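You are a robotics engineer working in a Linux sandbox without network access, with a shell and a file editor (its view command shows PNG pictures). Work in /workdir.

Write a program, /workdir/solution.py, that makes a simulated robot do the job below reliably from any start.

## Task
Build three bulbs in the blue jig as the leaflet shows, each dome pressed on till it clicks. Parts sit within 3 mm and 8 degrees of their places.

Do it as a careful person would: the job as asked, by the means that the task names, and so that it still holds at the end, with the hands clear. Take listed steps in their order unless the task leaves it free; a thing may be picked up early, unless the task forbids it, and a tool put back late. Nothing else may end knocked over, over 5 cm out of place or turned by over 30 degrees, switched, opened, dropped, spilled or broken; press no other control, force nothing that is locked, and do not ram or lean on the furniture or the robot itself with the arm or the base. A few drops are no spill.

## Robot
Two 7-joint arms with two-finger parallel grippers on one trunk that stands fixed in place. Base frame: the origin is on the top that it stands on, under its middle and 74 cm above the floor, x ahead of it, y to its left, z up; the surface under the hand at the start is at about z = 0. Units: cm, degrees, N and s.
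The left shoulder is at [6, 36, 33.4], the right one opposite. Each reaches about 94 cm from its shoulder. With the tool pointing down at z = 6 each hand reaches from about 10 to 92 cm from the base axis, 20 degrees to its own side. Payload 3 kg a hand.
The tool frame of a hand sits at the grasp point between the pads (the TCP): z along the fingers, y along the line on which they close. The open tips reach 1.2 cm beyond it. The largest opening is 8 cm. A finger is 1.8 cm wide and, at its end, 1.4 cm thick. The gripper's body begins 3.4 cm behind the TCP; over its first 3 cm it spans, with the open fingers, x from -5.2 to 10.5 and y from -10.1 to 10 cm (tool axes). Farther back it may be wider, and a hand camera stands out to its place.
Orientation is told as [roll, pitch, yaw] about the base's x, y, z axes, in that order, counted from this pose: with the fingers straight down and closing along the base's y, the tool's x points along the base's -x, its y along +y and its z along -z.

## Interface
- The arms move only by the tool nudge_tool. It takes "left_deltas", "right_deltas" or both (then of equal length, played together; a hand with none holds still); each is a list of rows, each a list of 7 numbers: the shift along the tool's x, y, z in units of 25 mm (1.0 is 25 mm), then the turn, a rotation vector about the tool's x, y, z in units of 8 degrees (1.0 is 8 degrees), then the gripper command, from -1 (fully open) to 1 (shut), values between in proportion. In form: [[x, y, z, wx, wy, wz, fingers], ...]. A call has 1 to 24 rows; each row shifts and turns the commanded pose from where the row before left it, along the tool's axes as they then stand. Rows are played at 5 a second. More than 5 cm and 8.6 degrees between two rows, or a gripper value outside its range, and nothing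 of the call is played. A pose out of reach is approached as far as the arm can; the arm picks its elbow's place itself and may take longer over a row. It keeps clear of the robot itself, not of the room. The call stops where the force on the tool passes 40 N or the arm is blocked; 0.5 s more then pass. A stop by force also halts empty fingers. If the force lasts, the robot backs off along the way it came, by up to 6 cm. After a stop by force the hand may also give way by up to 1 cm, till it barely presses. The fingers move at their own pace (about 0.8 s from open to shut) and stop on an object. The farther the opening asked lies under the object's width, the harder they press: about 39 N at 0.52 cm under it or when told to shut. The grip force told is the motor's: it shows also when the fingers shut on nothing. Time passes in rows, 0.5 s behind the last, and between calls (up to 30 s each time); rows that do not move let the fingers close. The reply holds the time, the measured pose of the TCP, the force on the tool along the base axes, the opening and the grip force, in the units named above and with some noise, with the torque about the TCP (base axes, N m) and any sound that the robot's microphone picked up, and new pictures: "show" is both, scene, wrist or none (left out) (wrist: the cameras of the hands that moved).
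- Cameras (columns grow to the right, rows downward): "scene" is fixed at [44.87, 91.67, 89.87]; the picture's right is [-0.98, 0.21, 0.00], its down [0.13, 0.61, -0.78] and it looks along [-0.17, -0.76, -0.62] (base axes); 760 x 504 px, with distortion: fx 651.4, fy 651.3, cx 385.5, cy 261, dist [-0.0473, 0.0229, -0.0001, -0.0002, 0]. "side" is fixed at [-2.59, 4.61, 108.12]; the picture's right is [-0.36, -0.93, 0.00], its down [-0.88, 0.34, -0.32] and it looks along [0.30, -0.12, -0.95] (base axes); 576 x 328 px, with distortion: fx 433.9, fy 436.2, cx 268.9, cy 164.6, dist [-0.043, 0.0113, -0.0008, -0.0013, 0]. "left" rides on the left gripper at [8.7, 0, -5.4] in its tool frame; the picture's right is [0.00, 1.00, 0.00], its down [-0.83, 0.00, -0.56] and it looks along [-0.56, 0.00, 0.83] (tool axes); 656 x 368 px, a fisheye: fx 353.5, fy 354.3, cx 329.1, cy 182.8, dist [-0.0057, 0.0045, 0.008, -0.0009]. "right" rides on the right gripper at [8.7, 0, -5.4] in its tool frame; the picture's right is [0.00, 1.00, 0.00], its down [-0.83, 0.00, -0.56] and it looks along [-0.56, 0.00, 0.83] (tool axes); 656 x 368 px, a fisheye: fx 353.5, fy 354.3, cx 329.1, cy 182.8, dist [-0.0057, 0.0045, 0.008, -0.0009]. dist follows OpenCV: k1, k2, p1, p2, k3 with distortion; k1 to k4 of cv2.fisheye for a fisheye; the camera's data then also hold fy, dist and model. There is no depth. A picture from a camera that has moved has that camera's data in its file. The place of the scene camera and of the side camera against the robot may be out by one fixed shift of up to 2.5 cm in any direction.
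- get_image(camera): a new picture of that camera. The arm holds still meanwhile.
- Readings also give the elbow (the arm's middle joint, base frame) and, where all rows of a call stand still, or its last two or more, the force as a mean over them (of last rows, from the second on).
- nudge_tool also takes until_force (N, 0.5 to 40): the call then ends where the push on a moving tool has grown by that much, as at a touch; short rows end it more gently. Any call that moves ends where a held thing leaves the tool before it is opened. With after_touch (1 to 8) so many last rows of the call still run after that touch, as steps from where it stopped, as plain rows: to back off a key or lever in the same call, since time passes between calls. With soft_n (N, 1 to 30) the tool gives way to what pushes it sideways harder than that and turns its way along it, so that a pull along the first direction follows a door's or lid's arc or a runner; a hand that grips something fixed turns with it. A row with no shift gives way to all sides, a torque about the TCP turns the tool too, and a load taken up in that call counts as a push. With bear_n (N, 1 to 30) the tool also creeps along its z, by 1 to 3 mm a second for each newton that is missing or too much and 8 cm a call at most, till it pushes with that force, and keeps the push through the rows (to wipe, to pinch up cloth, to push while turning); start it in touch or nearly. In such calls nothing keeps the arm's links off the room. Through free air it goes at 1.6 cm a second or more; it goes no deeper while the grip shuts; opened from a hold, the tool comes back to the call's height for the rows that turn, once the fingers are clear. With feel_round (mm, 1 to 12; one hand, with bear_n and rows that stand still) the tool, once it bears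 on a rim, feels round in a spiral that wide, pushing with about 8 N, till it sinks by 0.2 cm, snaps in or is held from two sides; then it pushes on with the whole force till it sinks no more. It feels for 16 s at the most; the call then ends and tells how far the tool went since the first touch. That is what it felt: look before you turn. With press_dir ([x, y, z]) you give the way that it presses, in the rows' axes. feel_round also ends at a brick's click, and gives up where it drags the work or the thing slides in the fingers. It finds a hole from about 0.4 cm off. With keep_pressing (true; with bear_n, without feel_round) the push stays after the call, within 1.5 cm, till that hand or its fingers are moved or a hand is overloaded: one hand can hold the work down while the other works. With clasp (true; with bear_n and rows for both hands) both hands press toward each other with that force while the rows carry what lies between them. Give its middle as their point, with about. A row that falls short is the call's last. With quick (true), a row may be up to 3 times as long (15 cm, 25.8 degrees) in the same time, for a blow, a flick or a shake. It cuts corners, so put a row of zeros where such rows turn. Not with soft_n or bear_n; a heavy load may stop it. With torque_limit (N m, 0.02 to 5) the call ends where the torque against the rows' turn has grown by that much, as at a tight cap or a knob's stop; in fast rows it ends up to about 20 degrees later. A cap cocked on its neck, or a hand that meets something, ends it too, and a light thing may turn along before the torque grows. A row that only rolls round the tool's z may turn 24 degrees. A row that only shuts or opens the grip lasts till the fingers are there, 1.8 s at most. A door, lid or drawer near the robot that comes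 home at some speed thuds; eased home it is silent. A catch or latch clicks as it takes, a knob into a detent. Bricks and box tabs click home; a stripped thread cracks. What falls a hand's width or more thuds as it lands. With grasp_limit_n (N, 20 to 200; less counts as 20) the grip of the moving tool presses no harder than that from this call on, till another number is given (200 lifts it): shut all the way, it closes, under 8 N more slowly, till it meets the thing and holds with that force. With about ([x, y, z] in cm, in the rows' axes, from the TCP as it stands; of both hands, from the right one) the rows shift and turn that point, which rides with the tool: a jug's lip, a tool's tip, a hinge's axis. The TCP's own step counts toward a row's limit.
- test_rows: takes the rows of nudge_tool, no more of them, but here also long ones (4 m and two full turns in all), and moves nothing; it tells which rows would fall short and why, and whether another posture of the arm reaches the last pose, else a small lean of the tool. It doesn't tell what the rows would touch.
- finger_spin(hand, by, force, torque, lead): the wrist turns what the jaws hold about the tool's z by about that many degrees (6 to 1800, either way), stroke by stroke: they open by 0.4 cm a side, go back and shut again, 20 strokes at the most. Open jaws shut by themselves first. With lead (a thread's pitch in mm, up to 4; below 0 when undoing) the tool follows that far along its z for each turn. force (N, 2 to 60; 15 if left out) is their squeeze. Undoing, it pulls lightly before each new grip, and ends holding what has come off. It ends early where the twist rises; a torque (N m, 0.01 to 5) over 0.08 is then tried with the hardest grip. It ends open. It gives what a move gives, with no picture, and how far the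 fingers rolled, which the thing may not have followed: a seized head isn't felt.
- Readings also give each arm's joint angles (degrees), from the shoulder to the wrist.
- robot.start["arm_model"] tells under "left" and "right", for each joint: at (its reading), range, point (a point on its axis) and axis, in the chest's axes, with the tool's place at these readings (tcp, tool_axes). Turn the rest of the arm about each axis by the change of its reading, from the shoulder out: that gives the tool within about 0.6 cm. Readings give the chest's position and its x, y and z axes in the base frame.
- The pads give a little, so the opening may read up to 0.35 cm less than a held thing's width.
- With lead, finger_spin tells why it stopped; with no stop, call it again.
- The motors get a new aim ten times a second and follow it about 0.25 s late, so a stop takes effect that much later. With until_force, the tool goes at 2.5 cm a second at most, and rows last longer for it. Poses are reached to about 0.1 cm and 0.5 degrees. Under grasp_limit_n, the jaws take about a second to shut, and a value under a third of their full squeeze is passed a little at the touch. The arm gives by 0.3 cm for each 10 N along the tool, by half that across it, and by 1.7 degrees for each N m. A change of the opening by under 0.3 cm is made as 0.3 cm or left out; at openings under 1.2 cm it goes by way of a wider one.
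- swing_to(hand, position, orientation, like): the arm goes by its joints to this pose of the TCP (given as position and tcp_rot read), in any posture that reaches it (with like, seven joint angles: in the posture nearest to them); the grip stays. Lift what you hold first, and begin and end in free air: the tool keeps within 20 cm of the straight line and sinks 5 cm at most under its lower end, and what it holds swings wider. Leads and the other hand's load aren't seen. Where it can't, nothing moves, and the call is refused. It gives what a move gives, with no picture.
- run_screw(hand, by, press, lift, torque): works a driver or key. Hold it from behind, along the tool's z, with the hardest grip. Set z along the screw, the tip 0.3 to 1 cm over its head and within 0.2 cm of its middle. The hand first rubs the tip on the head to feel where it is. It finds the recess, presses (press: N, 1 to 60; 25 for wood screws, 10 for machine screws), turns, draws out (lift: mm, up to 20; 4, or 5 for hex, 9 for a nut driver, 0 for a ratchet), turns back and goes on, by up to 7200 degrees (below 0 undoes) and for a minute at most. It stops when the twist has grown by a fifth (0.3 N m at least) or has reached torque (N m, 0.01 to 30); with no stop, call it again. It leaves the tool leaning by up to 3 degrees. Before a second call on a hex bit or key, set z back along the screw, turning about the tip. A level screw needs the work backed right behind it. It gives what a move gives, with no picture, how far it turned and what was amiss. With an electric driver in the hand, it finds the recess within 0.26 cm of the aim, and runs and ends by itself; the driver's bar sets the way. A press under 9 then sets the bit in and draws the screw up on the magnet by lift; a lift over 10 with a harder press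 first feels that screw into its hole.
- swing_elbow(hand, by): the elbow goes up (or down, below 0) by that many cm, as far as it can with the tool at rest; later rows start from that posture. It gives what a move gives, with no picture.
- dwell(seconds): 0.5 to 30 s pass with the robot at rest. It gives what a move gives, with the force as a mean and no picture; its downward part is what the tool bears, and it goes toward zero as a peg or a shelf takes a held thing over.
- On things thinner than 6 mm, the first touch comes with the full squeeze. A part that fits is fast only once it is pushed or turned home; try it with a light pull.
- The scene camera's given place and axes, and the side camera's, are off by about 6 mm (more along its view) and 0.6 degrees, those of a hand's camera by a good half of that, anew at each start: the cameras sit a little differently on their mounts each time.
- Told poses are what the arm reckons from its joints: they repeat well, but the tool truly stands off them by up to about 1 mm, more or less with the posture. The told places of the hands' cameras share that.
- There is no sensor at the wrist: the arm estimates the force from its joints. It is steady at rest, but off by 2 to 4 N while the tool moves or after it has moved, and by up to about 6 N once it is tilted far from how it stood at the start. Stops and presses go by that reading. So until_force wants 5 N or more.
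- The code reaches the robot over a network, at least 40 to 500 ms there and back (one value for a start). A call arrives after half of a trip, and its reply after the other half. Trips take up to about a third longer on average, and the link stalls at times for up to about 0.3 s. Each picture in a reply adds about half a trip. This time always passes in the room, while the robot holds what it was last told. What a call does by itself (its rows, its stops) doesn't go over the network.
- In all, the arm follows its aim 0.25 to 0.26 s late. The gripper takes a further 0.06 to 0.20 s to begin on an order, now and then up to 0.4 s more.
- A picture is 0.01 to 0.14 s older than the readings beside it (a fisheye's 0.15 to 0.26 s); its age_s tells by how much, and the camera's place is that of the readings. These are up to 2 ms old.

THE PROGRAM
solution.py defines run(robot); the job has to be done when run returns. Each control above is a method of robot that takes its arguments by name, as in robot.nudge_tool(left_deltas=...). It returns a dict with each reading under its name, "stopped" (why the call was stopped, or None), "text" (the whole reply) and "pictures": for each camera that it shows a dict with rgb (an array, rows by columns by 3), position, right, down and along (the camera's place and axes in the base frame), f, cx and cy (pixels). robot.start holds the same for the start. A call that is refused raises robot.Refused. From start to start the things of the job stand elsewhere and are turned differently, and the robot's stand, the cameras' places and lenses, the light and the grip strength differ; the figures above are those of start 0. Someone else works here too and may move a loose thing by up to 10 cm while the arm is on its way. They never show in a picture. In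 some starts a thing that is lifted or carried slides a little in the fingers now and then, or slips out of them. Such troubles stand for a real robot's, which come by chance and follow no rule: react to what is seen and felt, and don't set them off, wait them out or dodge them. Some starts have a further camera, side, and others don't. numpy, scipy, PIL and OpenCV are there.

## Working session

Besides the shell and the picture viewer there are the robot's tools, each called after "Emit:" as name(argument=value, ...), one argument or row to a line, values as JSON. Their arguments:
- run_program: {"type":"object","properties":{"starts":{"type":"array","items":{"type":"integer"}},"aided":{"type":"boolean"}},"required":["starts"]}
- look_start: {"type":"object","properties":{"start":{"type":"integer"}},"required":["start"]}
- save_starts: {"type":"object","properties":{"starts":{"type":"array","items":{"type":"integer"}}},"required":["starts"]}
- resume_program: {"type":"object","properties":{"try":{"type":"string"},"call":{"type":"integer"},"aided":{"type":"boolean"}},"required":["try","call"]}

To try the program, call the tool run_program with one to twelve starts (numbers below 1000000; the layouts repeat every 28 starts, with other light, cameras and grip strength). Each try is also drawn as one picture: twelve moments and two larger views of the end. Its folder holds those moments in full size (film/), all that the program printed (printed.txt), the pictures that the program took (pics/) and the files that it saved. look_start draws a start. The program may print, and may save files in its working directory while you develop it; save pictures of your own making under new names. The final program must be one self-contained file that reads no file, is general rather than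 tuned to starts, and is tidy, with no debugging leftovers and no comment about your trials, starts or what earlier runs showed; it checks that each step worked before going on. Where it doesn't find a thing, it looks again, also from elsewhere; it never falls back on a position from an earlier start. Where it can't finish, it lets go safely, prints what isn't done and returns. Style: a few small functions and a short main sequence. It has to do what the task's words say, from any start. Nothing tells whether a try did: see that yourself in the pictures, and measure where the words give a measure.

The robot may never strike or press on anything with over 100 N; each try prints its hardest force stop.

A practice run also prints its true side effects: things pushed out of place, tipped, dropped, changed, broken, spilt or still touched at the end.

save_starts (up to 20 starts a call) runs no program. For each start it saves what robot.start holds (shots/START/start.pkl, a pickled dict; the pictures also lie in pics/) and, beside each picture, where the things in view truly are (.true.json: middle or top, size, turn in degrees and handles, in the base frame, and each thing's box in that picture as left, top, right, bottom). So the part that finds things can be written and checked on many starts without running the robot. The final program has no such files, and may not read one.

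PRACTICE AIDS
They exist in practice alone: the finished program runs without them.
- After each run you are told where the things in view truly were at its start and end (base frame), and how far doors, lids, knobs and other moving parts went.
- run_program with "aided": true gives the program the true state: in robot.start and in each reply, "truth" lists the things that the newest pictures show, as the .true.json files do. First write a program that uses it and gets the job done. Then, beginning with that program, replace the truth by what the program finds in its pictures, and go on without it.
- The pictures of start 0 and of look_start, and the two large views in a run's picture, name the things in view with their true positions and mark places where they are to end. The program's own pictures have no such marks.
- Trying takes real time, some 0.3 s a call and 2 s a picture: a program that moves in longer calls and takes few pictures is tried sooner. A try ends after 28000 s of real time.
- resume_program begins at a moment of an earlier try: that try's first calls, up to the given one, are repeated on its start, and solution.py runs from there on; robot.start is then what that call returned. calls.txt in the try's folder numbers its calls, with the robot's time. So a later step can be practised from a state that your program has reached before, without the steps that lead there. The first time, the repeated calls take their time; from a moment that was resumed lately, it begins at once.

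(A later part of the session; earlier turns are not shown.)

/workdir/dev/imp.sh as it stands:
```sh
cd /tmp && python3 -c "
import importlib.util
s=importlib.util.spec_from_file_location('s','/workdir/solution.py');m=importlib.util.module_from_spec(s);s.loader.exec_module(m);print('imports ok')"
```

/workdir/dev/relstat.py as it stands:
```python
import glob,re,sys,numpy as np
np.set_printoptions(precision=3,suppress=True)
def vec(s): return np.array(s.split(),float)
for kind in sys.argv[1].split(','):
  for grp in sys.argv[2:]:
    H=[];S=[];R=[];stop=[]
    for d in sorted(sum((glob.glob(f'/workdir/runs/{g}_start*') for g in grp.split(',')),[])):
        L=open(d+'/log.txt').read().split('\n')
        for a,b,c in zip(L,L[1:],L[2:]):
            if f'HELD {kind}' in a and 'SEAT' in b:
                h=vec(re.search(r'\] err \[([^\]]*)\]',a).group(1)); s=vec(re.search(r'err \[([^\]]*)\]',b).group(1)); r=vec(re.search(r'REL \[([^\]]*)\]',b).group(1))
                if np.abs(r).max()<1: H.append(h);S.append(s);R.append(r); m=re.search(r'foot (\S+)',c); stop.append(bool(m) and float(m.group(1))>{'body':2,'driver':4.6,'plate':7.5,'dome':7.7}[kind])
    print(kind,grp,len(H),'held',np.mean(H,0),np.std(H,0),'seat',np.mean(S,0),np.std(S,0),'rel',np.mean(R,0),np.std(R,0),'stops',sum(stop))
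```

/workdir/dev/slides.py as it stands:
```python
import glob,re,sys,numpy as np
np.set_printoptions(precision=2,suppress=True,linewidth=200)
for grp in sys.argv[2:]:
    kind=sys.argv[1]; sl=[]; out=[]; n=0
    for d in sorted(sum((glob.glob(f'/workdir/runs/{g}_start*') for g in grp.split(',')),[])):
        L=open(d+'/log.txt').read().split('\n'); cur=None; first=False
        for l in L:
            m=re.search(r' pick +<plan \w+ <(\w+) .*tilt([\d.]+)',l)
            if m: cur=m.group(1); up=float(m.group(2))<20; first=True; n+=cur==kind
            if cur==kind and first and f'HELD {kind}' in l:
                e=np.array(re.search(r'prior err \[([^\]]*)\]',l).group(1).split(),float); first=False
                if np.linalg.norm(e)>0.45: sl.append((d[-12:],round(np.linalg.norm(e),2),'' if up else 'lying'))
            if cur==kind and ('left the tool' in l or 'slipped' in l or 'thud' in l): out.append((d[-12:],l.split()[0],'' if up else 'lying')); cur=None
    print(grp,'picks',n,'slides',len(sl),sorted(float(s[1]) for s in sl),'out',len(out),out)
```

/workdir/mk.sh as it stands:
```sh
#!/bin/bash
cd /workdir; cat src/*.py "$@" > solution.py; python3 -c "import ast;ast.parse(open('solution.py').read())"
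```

Emit:
run_program(
  starts=[325,172,173,184,188,113,128,146],
  aided=true,
)

```text
start 325: the program ran to its end; ended at 865 s after 428 calls; force stops 0; side effects: none; picture: runs/040_start325/film.png
truly, at the start (base frame, cm): bulb body middle [12.8, -1.1, 3.4], turned -117.0 degrees; bulb driver middle [16.7, 7.4, 1.5], turned 8.0 degrees; diode plate middle [12.6, -17.9, 0.7], turned 159.0 degrees; bulb body middle [34.3, 31.2, 2.0], turned 26.0 degrees; bulb driver middle [10.9, 14.1, 1.5], turned 10.0 degrees; diode plate middle [16.2, -9.8, 0.7], turned 167.0 degrees; bulb body middle [38.8, -2.3, 3.4], turned -133.0 degrees; bulb driver middle [13.4, 10.0, 1.5], turned -10.0 degrees; diode plate middle [19.0, -48.0, 0.7], turned -129.0 degrees; opal dome middle [39.0, -18.4, 2.1], turned -38.0 degrees; opal dome middle [38.9, -40.0, 2.1], turned 93.0 degrees; opal dome middle [52.2, -49.3, 2.1], turned 179.0 degrees; leaflet middle [61.5, -8.7, 13.3], turned -91.0 degrees
truly, at the end (base frame, cm): bulb body middle [29.2, -21.8, 4.6], turned -90.0 degrees; bulb driver middle [46.2, 21.0, 1.5], turned -120.0 degrees; diode plate middle [12.6, -17.9, 0.7], turned 159.0 degrees; bulb body middle [29.2, -4.2, 4.6], turned 92.0 degrees; bulb driver middle [14.2, 15.1, 1.5], turned -90.0 degrees; diode plate middle [16.2, -9.8, 0.7], turned 167.0 degrees; bulb body middle [29.2, -13.0, 4.6], turned 90.0 degrees; bulb driver middle [42.3, -0.9, 1.5], turned -120.0 degrees; diode plate middle [19.0, -48.0, 0.7], turned -129.0 degrees; opal dome middle [46.2, -63.0, 2.1], turned -68.0 degrees; opal dome middle [38.9, -40.0, 2.1], turned 93.0 degrees; opal dome middle [52.2, -49.3, 2.1], turned 179.0 degrees

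start 172: the program ran to its end; ended at 339 s after 193 calls; force stops 0; side effects: none; picture: runs/040_start172/film.png
truly, at the start (base frame, cm): bulb body middle [39.4, -4.5, 3.4], turned 85.0 degrees; bulb driver middle [28.4, 24.3, 2.1], turned 84.0 degrees; diode plate middle [21.1, -38.9, 0.7], turned 30.0 degrees; bulb body middle [22.6, 9.9, 4.0], turned -180.0 degrees; bulb driver middle [16.3, 4.3, 1.5], turned 129.0 degrees; diode plate middle [39.1, -58.5, 0.7], turned 56.0 degrees; bulb body middle [16.0, -9.3, 3.4], turned -91.0 degrees; bulb driver middle [33.1, -5.1, 1.5], turned 110.0 degrees; diode plate middle [30.5, -46.3, 0.7], turned -91.0 degrees; opal dome middle [40.2, -22.1, 2.1], turned -43.0 degrees; opal dome middle [6.9, -16.5, 2.1], turned -79.0 degrees; opal dome middle [39.9, -37.2, 2.1], turned -161.0 degrees; leaflet middle [56.1, -0.2, 13.3], turned -90.0 degrees
truly, at the end (base frame, cm): bulb body middle [29.2, -13.0, 4.6], turned 90.0 degrees; bulb driver middle [28.4, 24.3, 2.1], turned 84.0 degrees; diode plate middle [21.1, -38.9, 0.7], turned 30.0 degrees; bulb body middle [29.2, -21.8, 4.6], turned 91.0 degrees; bulb driver middle [12.1, 13.1, 1.5], turned 29.0 degrees; diode plate middle [39.1, -58.5, 0.7], turned 56.0 degrees; bulb body middle [29.2, -4.2, 4.6], turned -90.0 degrees; bulb driver middle [45.9, 31.1, 1.5], turned 58.0 degrees; diode plate middle [30.5, -46.3, 0.7], turned -91.0 degrees; opal dome middle [40.2, -22.1, 2.1], turned -43.0 degrees; opal dome middle [6.9, -16.5, 2.1], turned -79.0 degrees; opal dome middle [39.9, -37.2, 2.1], turned -161.0 degrees

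start 173: the program ran to its end; ended at 371 s after 184 calls; force stops 0; side effects: none; picture: runs/040_start173/film.png
truly, at the start (base frame, cm): bulb body middle [33.1, 26.3, 3.4], turned -43.0 degrees; bulb driver middle [31.0, -3.7, 1.5], turned -27.0 degrees; diode plate middle [46.0, -52.9, 0.7], turned 176.0 degrees; bulb body middle [8.0, -14.3, 3.4], turned 58.0 degrees; bulb driver middle [19.1, 22.4, 2.1], turned 50.0 degrees; diode plate middle [36.4, -51.3, 0.7], turned 94.0 degrees; bulb body middle [2.2, 17.5, 3.4], turned -175.0 degrees; bulb driver middle [35.8, -1.0, 1.5], turned 153.0 degrees; diode plate middle [5.3, -23.0, 0.7], turned 170.0 degrees; opal dome middle [38.6, -25.4, 2.1], turned 163.0 degrees; opal dome middle [36.1, -34.8, 2.1], turned -164.0 degrees; opal dome middle [19.0, -57.9, 2.1], turned 136.0 degrees; leaflet middle [56.3, -16.3, 13.3], turned -91.0 degrees
truly, at the end (base frame, cm): bulb body middle [24.2, -26.8, 4.6], turned -90.0 degrees; bulb driver middle [41.2, 13.9, 1.5], turned -90.0 degrees; diode plate middle [46.0, -52.9, 0.7], turned 176.0 degrees; bulb body middle [24.2, -9.2, 4.6], turned 91.0 degrees; bulb driver middle [19.1, 22.4, 2.1], turned 50.0 degrees; diode plate middle [36.4, -51.3, 0.7], turned 94.0 degrees; bulb body middle [24.2, -18.0, 4.6], turned -90.0 degrees; bulb driver middle [35.8, -1.0, 1.5], turned 153.0 degrees; diode plate middle [5.3, -23.0, 0.7], turned 170.0 degrees; opal dome middle [38.6, -25.4, 2.1], turned 163.0 degrees; opal dome middle [36.1, -34.8, 2.1], turned -164.0 degrees; opal dome middle [19.0, -57.9, 2.1], turned 136.0 degrees

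start 184: the program ran to its end; ended at 356 s after 200 calls; force stops 0; side effects: none; picture: runs/040_start184/film.png
truly, at the start (base frame, cm): bulb body middle [41.3, -26.1, 3.4], turned 100.0 degrees; bulb driver middle [53.1, -10.6, 1.5], turned -151.0 degrees; diode plate middle [24.5, -61.8, 0.7], turned 41.0 degrees; bulb body middle [3.7, -17.2, 3.4], turned -53.0 degrees; bulb driver middle [32.6, -16.2, 2.1], turned 172.0 degrees; diode plate middle [42.0, -44.6, 0.7], turned -86.0 degrees; bulb body middle [33.7, -36.8, 3.4], turned -28.0 degrees; bulb driver middle [17.4, -31.5, 1.5], turned -160.0 degrees; diode plate middle [23.1, -78.2, 0.7], turned 129.0 degrees; opal dome middle [42.8, -67.7, 2.1], turned 92.0 degrees; opal dome middle [20.7, -88.8, 2.1], turned 65.0 degrees; opal dome middle [9.7, -54.3, 2.1], turned -133.0 degrees
truly, at the end (base frame, cm): bulb body middle [29.2, -34.2, 4.6], turned 89.0 degrees; bulb driver middle [53.1, -10.6, 1.5], turned -151.0 degrees; diode plate middle [24.5, -61.8, 0.7], turned 41.0 degrees; bulb body middle [29.2, -51.8, 4.6], turned -90.0 degrees; bulb driver middle [32.6, -16.2, 2.1], turned 172.0 degrees; diode plate middle [42.0, -44.6, 0.7], turned -86.0 degrees; bulb body middle [29.2, -43.0, 4.6], turned -89.0 degrees; bulb driver middle [46.4, -1.1, 1.5], turned 151.0 degrees; diode plate middle [23.1, -78.2, 0.7], turned 129.0 degrees; opal dome middle [42.8, -67.7, 2.1], turned 92.0 degrees; opal dome middle [20.7, -88.8, 2.1], turned 65.0 degrees; opal dome middle [9.7, -54.3, 2.1], turned -133.0 degrees

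start 188: the program ran to its end; ended at 339 s after 192 calls; force stops 0; side effects: none; picture: runs/040_start188/film.png
truly, at the start (base frame, cm): bulb body middle [21.9, 19.1, 3.4], turned 178.0 degrees; bulb driver middle [37.8, 7.6, 1.5], turned 46.0 degrees; diode plate middle [30.0, -49.9, 0.7], turned 4.0 degrees; bulb body middle [39.4, -27.6, 3.4], turned -104.0 degrees; bulb driver middle [39.4, -5.6, 1.5], turned 89.0 degrees; diode plate middle [18.1, -28.7, 0.7], turned -106.0 degrees; bulb body middle [15.4, 5.7, 3.4], turned -112.0 degrees; bulb driver middle [24.4, 1.4, 2.1], turned -107.0 degrees; diode plate middle [26.6, -72.3, 0.7], turned -180.0 degrees; opal dome middle [14.6, -16.8, 2.1], turned -165.0 degrees; opal dome middle [44.5, -50.5, 2.1], turned 110.0 degrees; leaflet middle [60.4, -10.5, 13.3], turned -85.0 degrees
truly, at the end (base frame, cm): bulb body middle [29.2, -23.0, 4.6], turned 92.0 degrees; bulb driver middle [37.8, 7.6, 1.5], turned 46.0 degrees; diode plate middle [30.0, -49.9, 0.7], turned 4.0 degrees; bulb body middle [29.2, -14.2, 4.6], turned -90.0 degrees; bulb driver middle [39.4, -5.6, 1.5], turned 89.0 degrees; diode plate middle [46.2, 21.0, 0.7], turned -46.0 degrees; bulb body middle [29.2, -31.8, 4.6], turned -91.0 degrees; bulb driver middle [24.4, 1.4, 2.1], turned -107.0 degrees; diode plate middle [26.6, -72.3, 0.7], turned -180.0 degrees; opal dome middle [14.6, -16.8, 2.1], turned -165.0 degrees; opal dome middle [44.5, -50.5, 2.1], turned 110.0 degrees; opal dome middle [3.5, -63.3, 2.1], turned 73.0 degrees

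start 113: the program ran to its end; ended at 348 s after 170 calls; force stops 0; side effects: none; picture: runs/040_start113/film.png
truly, at the start (base frame, cm): bulb body middle [18.4, 4.2, 3.4], turned -85.0 degrees; bulb driver middle [46.6, -21.0, 1.5], turned 167.0 degrees; diode plate middle [40.2, -25.3, 0.7], turned -142.0 degrees; bulb body middle [42.6, 3.5, 3.4], turned -177.0 degrees; bulb driver middle [9.1, 14.7, 1.5], turned -56.0 degrees; diode plate middle [20.0, -54.0, 0.7], turned -141.0 degrees; bulb body middle [26.6, 21.5, 3.4], turned 66.0 degrees; bulb driver middle [28.0, 6.6, 2.1], turned 98.0 degrees; diode plate middle [19.1, -32.5, 0.7], turned -147.0 degrees; opal dome middle [15.4, -23.4, 2.1], turned 173.0 degrees; opal dome middle [41.5, -41.4, 2.1], turned -128.0 degrees; opal dome middle [30.9, -41.4, 2.1], turned 59.0 degrees; leaflet middle [60.1, -16.6, 13.3], turned -86.0 degrees; scrap tray middle [32.2, 36.0, 1.5], turned -90.0 degrees
truly, at the end (base frame, cm): bulb body middle [29.2, -14.2, 4.6], turned -90.0 degrees; bulb driver middle [46.6, -21.0, 1.5], turned 167.0 degrees; diode plate middle [40.2, -25.3, 0.7], turned -142.0 degrees; bulb body middle [29.2, -23.0, 4.6], turned 90.0 degrees; bulb driver middle [9.1, 14.7, 1.5], turned -56.0 degrees; diode plate middle [20.0, -54.0, 0.7], turned -141.0 degrees; bulb body middle [29.2, -31.8, 4.6], turned 89.0 degrees; bulb driver middle [28.0, 6.6, 2.1], turned 98.0 degrees; diode plate middle [14.2, -10.7, 0.7], turned 154.0 degrees; opal dome middle [15.4, -23.4, 2.1], turned 173.0 degrees; opal dome middle [41.5, -41.4, 2.1], turned -128.0 degrees; opal dome middle [30.9, -41.4, 2.1], turned 59.0 degrees

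start 128: the program ran to its end; ended at 375 s after 203 calls; force stops 0; side effects: none; picture: runs/040_start128/film.png
truly, at the start (base frame, cm): bulb body middle [41.3, -26.1, 3.4], turned 100.0 degrees; bulb driver middle [53.1, -10.6, 1.5], turned -151.0 degrees; diode plate middle [24.5, -61.8, 0.7], turned 41.0 degrees; bulb body middle [3.7, -17.2, 3.4], turned -53.0 degrees; bulb driver middle [32.6, -16.2, 2.1], turned 172.0 degrees; diode plate middle [42.0, -44.6, 0.7], turned -86.0 degrees; bulb body middle [33.7, -36.8, 3.4], turned -28.0 degrees; bulb driver middle [17.4, -31.5, 1.5], turned -160.0 degrees; diode plate middle [23.1, -78.2, 0.7], turned 129.0 degrees; opal dome middle [42.8, -67.7, 2.1], turned 92.0 degrees; opal dome middle [20.7, -88.8, 2.1], turned 65.0 degrees; opal dome middle [9.7, -54.3, 2.1], turned -133.0 degrees; leaflet middle [59.3, -41.7, 13.3], turned -85.0 degrees
truly, at the end (base frame, cm): bulb body middle [29.2, -34.2, 4.6], turned 89.0 degrees; diode plate middle [24.5, -61.8, 0.7], turned 41.0 degrees; bulb body middle [29.2, -51.8, 4.6], turned -89.0 degrees; diode plate middle [42.0, -44.6, 0.7], turned -86.0 degrees; bulb body middle [29.2, -42.9, 4.6], turned -91.0 degrees; bulb driver middle [46.2, -1.0, 1.5], turned 90.0 degrees; diode plate middle [23.1, -78.2, 0.7], turned 129.0 degrees; opal dome middle [42.8, -67.7, 2.1], turned 92.0 degrees; opal dome middle [20.7, -88.8, 2.1], turned 65.0 degrees; opal dome middle [9.7, -54.3, 2.1], turned -133.0 degrees

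start 146: the program ran to its end; ended at 386 s after 214 calls; force stops 0; side effects: none; picture: runs/040_start146/film.png
truly, at the start (base frame, cm): bulb body middle [34.7, -24.6, 4.0], turned -144.0 degrees; bulb driver middle [21.9, -15.8, 2.1], turned 125.0 degrees; diode plate middle [17.1, -82.9, 0.7], turned -119.0 degrees; bulb body middle [12.7, -22.3, 3.4], turned 27.0 degrees; bulb driver middle [35.3, -46.5, 1.5], turned 53.0 degrees; diode plate middle [28.2, -76.5, 0.7], turned -6.0 degrees; bulb body middle [42.5, -41.5, 3.4], turned 72.0 degrees; bulb driver middle [34.8, -35.3, 1.5], turned 122.0 degrees; diode plate middle [35.6, -61.5, 0.7], turned -163.0 degrees; opal dome middle [17.7, -67.1, 2.1], turned -142.0 degrees; opal dome middle [45.7, -82.4, 2.1], turned 3.0 degrees; opal dome middle [33.5, -90.7, 2.1], turned 75.0 degrees; leaflet middle [61.1, -30.9, 13.3], turned -92.0 degrees; scrap tray middle [32.2, 16.0, 1.5], turned -90.0 degrees
truly, at the end (base frame, cm): bulb body middle [29.2, -42.9, 4.6], turned 91.0 degrees; bulb driver middle [21.9, -15.8, 2.1], turned 125.0 degrees; diode plate middle [17.1, -82.9, 0.7], turned -119.0 degrees; bulb body middle [29.2, -51.7, 4.6], turned 90.0 degrees; bulb driver middle [46.3, -69.1, 1.5], turned -90.0 degrees; diode plate middle [28.2, -76.5, 0.7], turned -6.0 degrees; bulb body middle [29.2, -34.2, 4.6], turned 90.0 degrees; bulb driver middle [46.2, 2.9, 1.5], turned 60.0 degrees; diode plate middle [35.6, -61.5, 0.7], turned -163.0 degrees; opal dome middle [17.7, -67.1, 2.1], turned -142.0 degrees; opal dome middle [45.7, -82.4, 2.1], turned 3.0 degrees; opal dome middle [33.5, -90.7, 2.1], turned 75.0 degrees
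```

```bash
cd /workdir && python3 dev/slides.py body 040; python3 dev/relstat.py body 040; cat dev/odd.py | head -20; python3 dev/odd.py 040 | cut -c1-400
```

```text
040 picks 32 slides 1 [0.8] out 2 [('040_start325', '74', ''), ('040_start325', '180', '')]
body 040 25 held [-0.095  0.     0.062] [0.065 0.102 0.047] seat [-0.056 -0.016  0.015] [0.065 0.103 0.028] rel [ 0.039 -0.016 -0.048] [0.04  0.033 0.053] stops 1
"""Only the picks where something unusual happened. usage: odd.py RUN"""
import subprocess, sys, re
out = subprocess.run(['python3', '/workdir/dev/brief.py', *sys.argv[1:]], capture_output=True, text=True).stdout
head = ''
for l in out.splitlines():
    if l.startswith('=='): head = l[3:]; shifts = 0; continue
    shifts += ' sN ' in l
    rel = [abs(int(x)) for m in re.findall(r'REL\[([^\]]*)\]', l) for x in m.split()[:2] if x != 'nan']
    odd = '<' in l or 'drag' in l or 'recover' in l or len(re.findall('REL', l)) > 1 or max(rel, default=0) > 16 or 'THUD' in l or 'NOTE' in l or 'plan' in l or '?' in l or re.search(r' m0\.[0-4]', l) or re.search(r' t-?[4-9]( |$)', l[l.find('!'):][:14] if '!' in l else '') or 'Error' in l
    if odd and not l.startswith('end'): print(head[-3:], l[:230])
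    if l.startswith('end'): print(head[-3:], l.split()[1], 'shifts', shifts)
113 347.4s shifts 1
128 374.9s shifts 2
146 386.0s shifts 2
172 64 l driver (33,-5) sN c5.2 REFIT-NO <the driver isn't where it was> recover search
172 164 l body (23,10) s2 c4.2 m0.86 REL[3 -7 -3] !2.77 m0.80 REL[5 0 -2] !1.19 t2
172 338.8s shifts 3
173 92 l body (8,-14) s0 c2.0 m0.77 REL[3 1 2] !1.19 t0 t5
173 370.5s shifts 1
184 356.4s shifts 2
188 66 l plate (18,-29) sN c9.8 m0.34 !-0.03 t76
188 338.8s shifts 1
325 65 l body (39,-2) s1 c0.7 !13.25 THUD LEFT THE recover search <the body is gone> recover search
325 85 l body (42,-3) sN c10.7 m0.40 !0.89
325 104 l body (39,2) sN c6.5 m0.42 !0.09 t63
325 172 l body (46,21) s0 c0.8 !4.18 LEFT THE <the left hand didn't get to its place> recover search t43
325 304 r dome (39,-18) sN c3.2 m0.76 !0.03 plan39s drag <the body can't be made out> recover search plan18s plan18s drag !z4.7 plan24s drag
325 865.2s shifts 8
```

```bash
cd /workdir && ./mk.sh dev/log.py && bash dev/imp.sh
```

```text
imports ok
```

Emit:
run_program(
  starts=[341,344,346,347,348,349,351,353,358,359,360,363],
  aided=true,
)

```text
start 341: the program ran to its end; ended at 910 s after 493 calls; force stops 0; side effects: none; picture: runs/041_start341/film.png
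truly, at the start (base frame, cm): bulb body middle [33.1, 26.3, 3.4], turned -43.0 degrees; bulb driver middle [31.0, -3.7, 1.5], turned -27.0 degrees; diode plate middle [46.0, -52.9, 0.7], turned 176.0 degrees; bulb body middle [8.0, -14.3, 3.4], turned 58.0 degrees; bulb driver middle [19.1, 22.4, 2.1], turned 50.0 degrees; diode plate middle [36.4, -51.3, 0.7], turned 94.0 degrees; bulb body middle [2.2, 17.5, 3.4], turned -175.0 degrees; bulb driver middle [35.8, -1.0, 1.5], turned 153.0 degrees; diode plate middle [5.3, -23.0, 0.7], turned 170.0 degrees; opal dome middle [38.6, -25.4, 2.1], turned 163.0 degrees; opal dome middle [36.1, -34.8, 2.1], turned -164.0 degrees; opal dome middle [19.0, -57.9, 2.1], turned 136.0 degrees; leaflet middle [56.3, -16.3, 13.3], turned -91.0 degrees
truly, at the end (base frame, cm): bulb body middle [24.2, -26.8, 4.6], turned -91.0 degrees; diode plate middle [24.2, -18.1, 7.8], turned -154.0 degrees; bulb body middle [24.2, -9.2, 4.6], turned 91.0 degrees; bulb driver middle [24.2, -26.8, 5.5], turned -92.0 degrees; diode plate middle [24.2, -9.2, 7.8], turned -144.0 degrees; bulb body middle [24.2, -18.0, 4.6], turned -90.0 degrees; diode plate middle [24.2, -26.8, 7.8], turned 107.0 degrees; opal dome middle [24.2, -18.0, 9.4], turned 162.0 degrees; opal dome middle [24.2, -9.2, 9.4], turned -162.0 degrees; opal dome middle [24.2, -26.8, 9.4], turned 103.0 degrees

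start 344: the program ran to its end; ended at 1170 s after 584 calls; force stops 0; side effects: none; picture: runs/041_start344/film.png
truly, at the start (base frame, cm): bulb body middle [11.4, -6.8, 3.4], turned -177.0 degrees; bulb driver middle [40.7, -5.0, 1.5], turned -128.0 degrees; diode plate middle [21.5, -44.2, 0.7], turned 109.0 degrees; bulb body middle [42.8, -42.1, 3.4], turned 116.0 degrees; bulb driver middle [16.5, -51.2, 1.5], turned -131.0 degrees; diode plate middle [7.0, -69.2, 0.7], turned -125.0 degrees; bulb body middle [44.3, -21.6, 3.4], turned -138.0 degrees; bulb driver middle [13.3, -27.1, 1.5], turned -2.0 degrees; diode plate middle [7.2, -52.9, 0.7], turned -146.0 degrees; opal dome middle [38.6, -31.0, 2.1], turned -112.0 degrees; opal dome middle [40.7, -68.9, 2.1], turned -124.0 degrees; opal dome middle [50.8, -73.6, 2.1], turned 20.0 degrees; leaflet middle [61.2, -41.7, 13.3], turned -89.0 degrees
truly, at the end (base frame, cm): bulb body middle [29.2, -43.0, 4.6], turned 91.0 degrees; bulb driver middle [29.2, -51.8, 5.5], turned -91.0 degrees; diode plate middle [29.2, -43.1, 7.8], turned 51.0 degrees; bulb body middle [29.2, -34.2, 4.6], turned 89.0 degrees; bulb driver middle [29.2, -34.2, 5.5], turned -91.0 degrees; diode plate middle [29.3, -34.3, 7.8], turned -67.0 degrees; bulb body middle [29.2, -51.8, 4.6], turned 89.0 degrees; bulb driver middle [29.2, -43.0, 5.5], turned -89.0 degrees; diode plate middle [29.3, -51.8, 7.8], turned 3.0 degrees; opal dome middle [29.2, -51.8, 9.4], turned 157.0 degrees; opal dome middle [29.2, -34.2, 9.4], turned -65.0 degrees; opal dome middle [29.2, -43.0, 9.4], turned 22.0 degrees

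start 346: the program ran to its end; ended at 732 s after 438 calls; force stops 0; side effects: none; picture: runs/041_start346/film.png
truly, at the start (base frame, cm): bulb body middle [17.5, -10.2, 3.4], turned 3.0 degrees; bulb driver middle [43.6, 5.7, 1.5], turned 56.0 degrees; diode plate middle [22.8, -19.0, 0.7], turned -47.0 degrees; bulb body middle [27.0, 21.1, 4.0], turned -87.0 degrees; bulb driver middle [32.7, 21.7, 2.1], turned -117.0 degrees; diode plate middle [12.4, -18.3, 0.7], turned 171.0 degrees; bulb body middle [49.6, 16.2, 3.4], turned 165.0 degrees; bulb driver middle [17.9, -4.0, 1.5], turned 155.0 degrees; diode plate middle [16.4, -43.7, 0.7], turned 109.0 degrees; opal dome middle [3.7, -20.5, 2.1], turned 165.0 degrees; opal dome middle [39.5, -26.5, 2.1], turned -164.0 degrees; opal dome middle [45.0, -42.0, 2.1], turned 44.0 degrees; leaflet middle [58.9, -13.2, 13.3], turned -90.0 degrees; scrap tray middle [32.2, 46.0, 1.5], turned -90.0 degrees
truly, at the end (base frame, cm): bulb body middle [29.2, -13.0, 4.6], turned 89.0 degrees; bulb driver middle [29.2, -13.0, 5.5], turned -91.0 degrees; diode plate middle [29.2, -13.1, 7.8], turned -78.0 degrees; bulb body middle [29.2, -4.2, 4.6], turned -88.0 degrees; bulb driver middle [29.2, -21.8, 5.5], turned -90.0 degrees; diode plate middle [29.2, -4.2, 7.8], turned -157.0 degrees; bulb body middle [29.2, -21.8, 4.6], turned 89.0 degrees; diode plate middle [29.2, -21.8, 7.8], turned -131.0 degrees; opal dome middle [29.2, -4.2, 9.4], turned -134.0 degrees; opal dome middle [29.2, -13.0, 9.4], turned -165.0 degrees; opal dome middle [29.2, -21.8, 9.4], turned 134.0 degrees

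start 347: the program ran to its end; ended at 840 s after 489 calls; force stops 0; side effects: none; picture: runs/041_start347/film.png
truly, at the start (base frame, cm): bulb body middle [42.4, -28.9, 3.4], turned 176.0 degrees; bulb driver middle [38.3, -10.4, 0.5], turned 118.0 degrees; diode plate middle [8.6, -55.8, 0.7], turned 151.0 degrees; bulb body middle [28.4, -19.6, 4.0], turned -176.0 degrees; bulb driver middle [15.7, -44.1, 1.5], turned 50.0 degrees; diode plate middle [17.2, -52.2, 0.7], turned 16.0 degrees; bulb body middle [35.4, -58.2, 3.4], turned 27.0 degrees; bulb driver middle [16.9, -6.5, 1.5], turned 153.0 degrees; diode plate middle [37.7, -94.6, 0.7], turned -118.0 degrees; opal dome middle [42.2, -41.7, 2.1], turned -140.0 degrees; opal dome middle [18.2, -63.7, 2.1], turned -7.0 degrees; opal dome middle [7.9, -86.1, 2.1], turned 38.0 degrees; scrap tray middle [32.2, 6.0, 1.5], turned -90.0 degrees
truly, at the end (base frame, cm): bulb body middle [29.2, -44.2, 4.6], turned 91.0 degrees; bulb driver middle [29.2, -53.0, 5.5], turned -89.0 degrees; diode plate middle [29.2, -53.0, 7.8], turned -118.0 degrees; bulb body middle [29.2, -53.0, 4.6], turned -89.0 degrees; bulb driver middle [29.2, -61.8, 5.5], turned -92.0 degrees; diode plate middle [29.2, -61.8, 7.8], turned 104.0 degrees; bulb body middle [29.2, -61.8, 4.6], turned 89.0 degrees; diode plate middle [29.2, -44.2, 7.8], turned -117.0 degrees; opal dome middle [29.2, -44.2, 9.4], turned -169.0 degrees; opal dome middle [29.2, -61.8, 9.4], turned -39.0 degrees; opal dome middle [29.2, -53.0, 9.4], turned 38.0 degrees

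start 348: the program ran to its end; ended at 876 s after 524 calls; force stops 0; side effects: none; picture: runs/041_start348/film.png
truly, at the start (base frame, cm): bulb body middle [37.7, 6.5, 3.4], turned 11.0 degrees; bulb driver middle [8.7, 7.8, 1.5], turned -138.0 degrees; diode plate middle [29.5, -34.8, 0.7], turned 118.0 degrees; bulb body middle [50.0, 16.3, 3.4], turned 78.0 degrees; bulb driver middle [28.7, 10.9, 2.1], turned 135.0 degrees; diode plate middle [11.4, -47.6, 0.7], turned -59.0 degrees; bulb body middle [18.7, -10.8, 3.4], turned 22.0 degrees; bulb driver middle [23.3, -15.9, 0.8], turned 2.0 degrees; diode plate middle [19.2, -25.5, 0.7], turned 77.0 degrees; opal dome middle [30.8, -60.4, 2.1], turned -134.0 degrees; opal dome middle [36.7, -23.6, 2.1], turned 139.0 degrees; opal dome middle [27.7, -50.1, 2.1], turned -180.0 degrees; leaflet middle [54.7, -17.5, 13.3], turned -97.0 degrees
truly, at the end (base frame, cm): bulb body middle [29.2, -4.2, 4.6], turned 91.0 degrees; diode plate middle [29.2, -4.2, 7.8], turned 119.0 degrees; bulb body middle [29.2, -21.8, 4.6], turned 89.0 degrees; bulb driver middle [29.2, -4.1, 5.5], turned -89.0 degrees; diode plate middle [29.2, -13.0, 7.8], turned 1.0 degrees; bulb body middle [29.2, -13.0, 4.6], turned 90.0 degrees; bulb driver middle [29.2, -21.8, 5.5], turned -91.0 degrees; diode plate middle [29.2, -21.8, 7.8], turned 136.0 degrees; opal dome middle [29.2, -21.8, 9.4], turned -105.0 degrees; opal dome middle [29.2, -13.0, 9.4], turned 109.0 degrees; opal dome middle [29.2, -4.2, 9.4], turned -61.0 degrees

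start 349: the program ran to its end; ended at 1067 s after 617 calls; force stops 0; side effects: none; picture: runs/041_start349/film.png
truly, at the start (base frame, cm): bulb body middle [16.7, -25.8, 3.4], turned 142.0 degrees; bulb driver middle [45.1, -12.5, 1.5], turned 96.0 degrees; diode plate middle [42.1, -39.6, 0.7], turned 73.0 degrees; bulb body middle [23.0, -4.7, 4.0], turned -153.0 degrees; bulb driver middle [39.9, -8.9, 1.5], turned 46.0 degrees; diode plate middle [26.1, -72.4, 0.7], turned -161.0 degrees; bulb body middle [40.1, -16.9, 2.0], turned 61.0 degrees; bulb driver middle [42.4, -13.1, 1.5], turned 83.0 degrees; diode plate middle [36.7, -77.0, 0.7], turned -18.0 degrees; opal dome middle [39.6, -27.9, 2.1], turned -106.0 degrees; opal dome middle [19.9, -42.7, 2.1], turned 40.0 degrees; opal dome middle [34.8, -60.2, 2.1], turned 147.0 degrees; leaflet middle [59.3, -31.5, 13.3], turned -93.0 degrees
truly, at the end (base frame, cm): bulb body middle [29.2, -29.2, 4.6], turned 91.0 degrees; bulb driver middle [29.2, -37.9, 5.5], turned -90.0 degrees; diode plate middle [29.2, -29.2, 7.8], turned 134.0 degrees; bulb body middle [29.2, -37.9, 4.6], turned -90.0 degrees; bulb driver middle [29.2, -46.7, 5.5], turned -90.0 degrees; diode plate middle [29.2, -38.0, 7.8], turned -101.0 degrees; bulb body middle [29.2, -46.8, 4.6], turned 90.0 degrees; bulb driver middle [29.2, -29.2, 5.5], turned -89.0 degrees; diode plate middle [29.3, -46.7, 7.8], turned -18.0 degrees; opal dome middle [29.2, -29.2, 9.4], turned -105.0 degrees; opal dome middle [29.2, -46.8, 9.4], turned 11.0 degrees; opal dome middle [29.2, -37.9, 9.4], turned -123.0 degrees

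start 351: the program ran to its end; ended at 870 s after 514 calls; force stops 0; side effects: none; picture: runs/041_start351/film.png
truly, at the start (base frame, cm): bulb body middle [4.8, -22.1, 3.4], turned 52.0 degrees; bulb driver middle [30.3, -15.9, 2.1], turned 157.0 degrees; diode plate middle [22.2, -64.9, 0.7], turned 102.0 degrees; bulb body middle [40.7, -30.0, 3.4], turned -29.0 degrees; bulb driver middle [20.9, -30.8, 1.5], turned 111.0 degrees; diode plate middle [20.0, -81.8, 0.7], turned -143.0 degrees; bulb body middle [23.1, 3.6, 3.4], turned -117.0 degrees; bulb driver middle [31.6, -7.1, 2.1], turned 131.0 degrees; diode plate middle [47.6, -71.3, 0.7], turned -100.0 degrees; opal dome middle [31.0, -63.2, 2.1], turned 109.0 degrees; opal dome middle [4.2, -56.8, 2.1], turned 95.0 degrees; opal dome middle [47.8, -54.9, 2.1], turned -60.0 degrees; leaflet middle [58.9, -24.8, 13.3], turned -92.0 degrees; scrap tray middle [32.2, 21.0, 1.5], turned -90.0 degrees
truly, at the end (base frame, cm): bulb body middle [29.2, -46.8, 4.6], turned 89.0 degrees; diode plate middle [29.2, -29.3, 7.8], turned 163.0 degrees; bulb body middle [29.2, -29.2, 4.6], turned -89.0 degrees; bulb driver middle [29.2, -38.0, 5.5], turned -90.0 degrees; diode plate middle [29.2, -46.9, 7.8], turned -56.0 degrees; bulb body middle [29.2, -38.0, 4.6], turned 90.0 degrees; bulb driver middle [29.2, -46.8, 5.5], turned -91.0 degrees; diode plate middle [29.2, -38.1, 7.8], turned -70.0 degrees; opal dome middle [29.2, -46.8, 9.4], turned 108.0 degrees; opal dome middle [29.2, -38.0, 9.4], turned 95.0 degrees; opal dome middle [29.2, -29.2, 9.4], turned 31.0 degrees

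start 353: the program ran to its end; ended at 705 s after 439 calls; force stops 0; side effects: none; picture: runs/041_start353/film.png
truly, at the start (base frame, cm): bulb body middle [12.8, -1.1, 3.4], turned -117.0 degrees; bulb driver middle [16.7, 7.4, 1.5], turned 8.0 degrees; diode plate middle [12.6, -17.9, 0.7], turned 159.0 degrees; bulb body middle [34.3, 31.2, 2.0], turned 26.0 degrees; bulb driver middle [10.9, 14.1, 1.5], turned 10.0 degrees; diode plate middle [16.2, -9.8, 0.7], turned 167.0 degrees; bulb body middle [38.8, -2.3, 3.4], turned -133.0 degrees; bulb driver middle [13.4, 10.0, 1.5], turned -10.0 degrees; diode plate middle [19.0, -48.0, 0.7], turned -129.0 degrees; opal dome middle [39.0, -18.4, 2.1], turned -38.0 degrees; opal dome middle [38.8, -40.0, 2.1], turned 93.0 degrees; opal dome middle [52.2, -49.4, 2.1], turned 179.0 degrees; leaflet middle [61.5, -8.7, 13.3], turned -91.0 degrees; scrap tray middle [32.2, 46.0, 1.5], turned -90.0 degrees
truly, at the end (base frame, cm): bulb body middle [29.2, -4.2, 4.6], turned -91.0 degrees; diode plate middle [29.2, -13.0, 7.8], turned -175.0 degrees; bulb body middle [29.2, -21.8, 4.6], turned -90.0 degrees; diode plate middle [29.2, -4.1, 7.8], turned -163.0 degrees; bulb body middle [29.2, -13.0, 4.6], turned -92.0 degrees; diode plate middle [29.2, -21.9, 7.8], turned -129.0 degrees; opal dome middle [29.2, -13.0, 9.4], turned 52.0 degrees; opal dome middle [29.2, -4.2, 9.4], turned 153.0 degrees; opal dome middle [29.2, -21.8, 9.4], turned -90.0 degrees

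start 358: the program ran to its end; ended at 737 s after 441 calls; force stops 0; side effects: none; picture: runs/041_start358/film.png
truly, at the start (base frame, cm): bulb body middle [43.7, 21.2, 3.4], turned -109.0 degrees; bulb driver middle [26.0, 20.7, 2.1], turned 126.0 degrees; diode plate middle [40.0, -18.5, 0.7], turned -35.0 degrees; bulb body middle [23.2, -15.1, 3.4], turned 78.0 degrees; bulb driver middle [22.7, 1.0, 1.5], turned 155.0 degrees; diode plate middle [28.7, -31.9, 0.7], turned -180.0 degrees; bulb body middle [23.6, 13.6, 4.0], turned -172.0 degrees; bulb driver middle [29.5, 13.2, 2.1], turned -40.0 degrees; diode plate middle [19.0, -63.2, 0.7], turned 133.0 degrees; opal dome middle [43.5, -35.8, 2.1], turned -89.0 degrees; opal dome middle [3.9, -51.1, 2.1], turned 3.0 degrees; opal dome middle [35.9, -49.4, 2.1], turned -145.0 degrees; leaflet middle [61.0, -13.5, 13.3], turned -87.0 degrees
truly, at the end (base frame, cm): bulb body middle [29.2, -21.8, 4.6], turned -90.0 degrees; bulb driver middle [29.2, -21.8, 5.5], turned -90.0 degrees; diode plate middle [29.2, -12.9, 7.8], turned 55.0 degrees; bulb body middle [29.2, -13.0, 4.6], turned 90.0 degrees; bulb driver middle [29.2, -4.2, 5.5], turned -90.0 degrees; diode plate middle [29.1, -21.8, 7.8], turned -180.0 degrees; bulb body middle [29.2, -4.2, 4.6], turned 90.0 degrees; bulb driver middle [29.2, -12.9, 5.5], turned -90.0 degrees; diode plate middle [29.2, -4.3, 7.8], turned -108.0 degrees; opal dome middle [29.2, -4.2, 9.4], turned -59.0 degrees; opal dome middle [29.2, -21.8, 9.4], turned -27.0 degrees; opal dome middle [29.2, -13.0, 9.4], turned -115.0 degrees

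start 359: the program ran to its end; ended at 1092 s after 548 calls; force stops 0; side effects: none; picture: runs/041_start359/film.png
truly, at the start (base frame, cm): bulb body middle [41.9, 32.2, 3.4], turned 151.0 degrees; bulb driver middle [38.0, 46.5, 1.5], turned -89.0 degrees; diode plate middle [16.7, -7.2, 0.7], turned 81.0 degrees; bulb body middle [10.8, 6.4, 3.4], turned 156.0 degrees; bulb driver middle [32.6, 12.4, 0.5], turned -150.0 degrees; diode plate middle [19.2, -38.1, 0.7], turned 48.0 degrees; bulb body middle [35.3, -10.0, 2.0], turned 111.0 degrees; bulb driver middle [22.7, 3.0, 1.5], turned -116.0 degrees; diode plate middle [23.1, -22.7, 0.7], turned 180.0 degrees; opal dome middle [44.3, -10.6, 2.1], turned 152.0 degrees; opal dome middle [41.3, -26.6, 2.1], turned 7.0 degrees; opal dome middle [32.9, -40.9, 2.1], turned 69.0 degrees; leaflet middle [61.5, -9.2, 13.3], turned -92.0 degrees; scrap tray middle [32.2, 56.0, 1.5], turned -90.0 degrees
truly, at the end (base frame, cm): bulb body middle [29.2, -3.0, 4.6], turned 90.0 degrees; bulb driver middle [29.3, 5.8, 5.5], turned -90.0 degrees; diode plate middle [29.2, -2.9, 7.8], turned 105.0 degrees; bulb body middle [29.2, 5.8, 4.6], turned 90.0 degrees; bulb driver middle [29.2, -2.9, 5.5], turned -90.0 degrees; diode plate middle [29.2, 5.8, 7.8], turned 75.0 degrees; bulb body middle [29.2, -11.8, 4.6], turned 90.0 degrees; bulb driver middle [29.2, -11.8, 5.5], turned -90.0 degrees; diode plate middle [29.2, -11.8, 7.8], turned -150.0 degrees; opal dome middle [29.2, 5.8, 9.4], turned -148.0 degrees; opal dome middle [29.2, -11.8, 9.4], turned 7.0 degrees; opal dome middle [29.2, -3.0, 9.4], turned 158.0 degrees

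start 360: the program ran to its end; ended at 954 s after 514 calls; force stops 0; side effects: none; picture: runs/041_start360/film.png
truly, at the start (base frame, cm): bulb body middle [42.9, 19.4, 3.4], turned -34.0 degrees; bulb driver middle [10.7, 19.6, 1.5], turned -134.0 degrees; diode plate middle [16.0, -16.7, 0.7], turned 126.0 degrees; bulb body middle [24.3, -2.3, 3.4], turned 74.0 degrees; bulb driver middle [12.6, -7.6, 1.5], turned 43.0 degrees; diode plate middle [42.1, -14.0, 0.7], turned -38.0 degrees; bulb body middle [23.4, 11.4, 2.0], turned 16.0 degrees; bulb driver middle [17.6, 24.8, 1.5], turned -137.0 degrees; diode plate middle [24.0, -33.0, 0.7], turned -172.0 degrees; opal dome middle [24.9, -24.5, 2.1], turned -85.0 degrees; opal dome middle [39.0, 1.9, 2.1], turned -48.0 degrees; opal dome middle [40.7, -34.3, 2.1], turned -95.0 degrees; leaflet middle [59.1, 3.1, 13.3], turned -90.0 degrees
truly, at the end (base frame, cm): bulb body middle [29.2, -11.8, 4.6], turned -90.0 degrees; bulb driver middle [29.2, -3.0, 5.5], turned -90.0 degrees; diode plate middle [29.2, -11.8, 7.8], turned -177.0 degrees; bulb body middle [29.2, -3.0, 4.6], turned 90.0 degrees; bulb driver middle [29.2, 5.8, 5.5], turned -90.0 degrees; diode plate middle [29.2, 5.8, 7.8], turned -10.0 degrees; bulb body middle [29.2, 5.8, 4.6], turned 89.0 degrees; bulb driver middle [29.2, -11.8, 5.5], turned -90.0 degrees; diode plate middle [29.2, -3.0, 7.8], turned -112.0 degrees; opal dome middle [29.2, -3.0, 9.4], turned -83.0 degrees; opal dome middle [29.2, -11.8, 9.4], turned 42.0 degrees; opal dome middle [29.2, 5.8, 9.4], turned -64.0 degrees

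start 363: the program ran to its end; ended at 879 s after 493 calls; force stops 0; side effects: none; picture: runs/041_start363/film.png
truly, at the start (base frame, cm): bulb body middle [42.7, 6.7, 3.4], turned 121.0 degrees; bulb driver middle [37.7, 3.4, 0.5], turned 94.0 degrees; diode plate middle [23.3, -44.1, 0.7], turned -134.0 degrees; bulb body middle [32.2, 23.3, 3.4], turned 148.0 degrees; bulb driver middle [15.1, 8.3, 1.5], turned 34.0 degrees; diode plate middle [35.7, -41.6, 0.7], turned 179.0 degrees; bulb body middle [28.7, -3.0, 4.0], turned 111.0 degrees; bulb driver middle [43.2, -12.8, 1.5], turned -143.0 degrees; diode plate middle [27.6, -64.0, 0.7], turned 73.0 degrees; opal dome middle [17.2, -22.8, 2.1], turned -26.0 degrees; opal dome middle [39.8, -26.7, 2.1], turned -23.0 degrees; opal dome middle [50.8, -51.3, 2.1], turned 17.0 degrees; leaflet middle [59.6, -20.2, 13.3], turned -89.0 degrees; scrap tray middle [32.2, 36.0, 1.5], turned -90.0 degrees
truly, at the end (base frame, cm): bulb body middle [29.2, -23.0, 4.6], turned 91.0 degrees; bulb driver middle [29.3, -31.8, 5.5], turned -88.0 degrees; diode plate middle [29.2, -23.0, 7.8], turned -105.0 degrees; bulb body middle [29.2, -31.8, 4.6], turned 92.0 degrees; bulb body middle [29.2, -14.2, 4.6], turned 92.0 degrees; diode plate middle [29.2, -31.9, 7.8], turned 135.0 degrees; opal dome middle [29.2, -23.0, 9.4], turned -57.0 degrees; opal dome middle [29.2, -14.2, 9.4], turned 69.0 degrees; opal dome middle [29.2, -31.8, 9.4], turned 49.0 degrees
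```

```bash
cd /workdir; python3 dev/odd.py 041 | cut -c1-260; cat runs/041_start*/printed.txt | head; grep -h "INBODY" runs/041_start353/log.txt runs/041_start363/log.txt | cut -c1-170; grep -h "foot" runs/041_start363/log.txt | tail -7 | cut -c1-150
```

```text
341 92 l body (8,-14) s0 c2.1 m0.87 REL[7 -4 -10] !1.14 t2 t5
341 910.4s shifts 3
344 129 l driver (13,-27) sN c21.2 RRRR <the left arm finds no way> recover search
344 141 r driver (13,-27) sN c23.4 <the right hand didn't get to its place> recover search
344 182 r body (43,-42) s0 c5.0 RR m0.84 REL[7 -1 -6] !2.68 m0.84 REL[13 2 -13] !1.03 t-1 <the body is gone> recover search t43
344 1170.2s shifts 5
346 732.1s shifts 1
347 85 r body (35,-58) s2 c2.5 m0.87 REL[4 -6 -9] !2.74 m0.87 REL[6 -8 -8] !2.81 m0.87 REL[1 -4 -5] !2.80 m0.87 REL[5 -12 -11] !1.10 t-2 t-4
347 126 r body (42,-29) s0 c5.3 RR m0.89 REL[-5 -1 -5] !1.17 t1 t4
347 840.3s shifts 2
348 876.3s shifts 5
349 67 r dome (20,-43) sN c14.3 REFIT-NO <the dome isn't where it was> recover search <the dome is gone> recover search
349 130 r body (23,-5) s2 c6.2 RRRRRRR m0.11 <the body has turned in the fingers> recover put_aside RRR m0.17 !-1.16 search
349 178 r body (37,-17) sN c20.2 m0.40 !0.84
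349 491 l dome (40,-28) s0 c2.5 m0.69 REL[-3 -3 15] !7.66 !z12.81 !z12.66 SNAP <the left hand didn't get to its place> recover search p-1.00
349 1066.7s shifts 5
351 869.5s shifts 2
353 705.4s shifts 1
358 86 l body (23,-15) s1 c0.6 m0.84 REL[5 -5 -9] !1.15 t0 t8
358 737.0s shifts 1
359 84 l driver (32,14) sN c12.3 !z2.15 <something is in the way to the driver> recover search
359 94 r driver (32,14) sN c13.1 !z2.29 <something is in the way to the driver> recover search
359 227 r body (33,-12) sN c7.7 m0.44 !-0.04 t45
359 1091.6s shifts 8
360 108 l body (43,19) s2 c0.8 m0.84 REL[8 -5 -7] !1.19 t-1 plan18s
360 363 l plate (16,-17) s2 c1.6 <the fingers have missed the plate> recover search <the plate is gone> recover search
360 954.3s shifts 5
363  search plan18s
363 292 r plate (36,-42) s2 c7.6 <the fingers have missed the plate> recover search <the plate is gone> recover search
363 878.9s shifts 2
 190  318.4    INBODY [ 0.05 -0.02  5.8 ] axis [0. 0. 1.] m0.88 TRUE [0.04 0.1  5.5 ] 0 -91.0 [4.0, 7.0]
 220  361.1    INBODY [-0.05 -0.02  5.8 ] axis [0. 0. 1.] m0.87 TRUE [-0.04  0.1   5.5 ] 0 -90.0 [4.0, 7.0]
 259  430.5    INBODY [0.22 0.1  5.8 ] axis [0. 0. 1.] m0.88 TRUE [0.09 0.1  5.5 ] 0 -89.0 [4.0, 7.0]
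 190  364.8    INBODY [-0.06 -0.13  5.8 ] axis [0. 0. 1.] m0.88 TRUE [-0.03  0.08  5.5 ] 0 -89.0 [4.0, 7.0]
 225  427.6    INBODY [-0.12 -0.13  5.8 ] axis [0. 0. 1.] m0.86 TRUE [-0.   -0.02  5.5 ] 0 -88.0 [4.0, 7.0]
 282  542.0    INBODY [-0.04 -0.04  5.8 ] axis [0. 0. 1.] m0.88 TRUE [-0.05 -0.02  5.5 ] 0 -88.0 [4.0, 7.0]
 251  486.1    ! row 8  F by as much  [46.24 17.82  2.83] w 1.54 foot -0.15
 330  627.9    ! row 7   F by as muc  [ 29.13 -14.19   8.7 ] w 1.09 foot 6.90
 360  679.0    ! row 7   F by as muc  [ 29.25 -22.86   8.89] w 1.09 foot 6.87
 388  722.4    ! row 7   F by as muc  [ 29.15 -31.84   8.65] w 1.09 foot 6.89
 416  771.4    ! row 6  F by as much  [ 29.32 -14.43   9.26] w 5.54 foot 7.67
 441  808.8    ! row 6  F by as much  [ 29.19 -23.     9.45] w 5.56 foot 7.62
 470  859.8    ! row 5   F by as muc  [ 29.26 -31.8    9.22] w 5.56 foot 7.59
```

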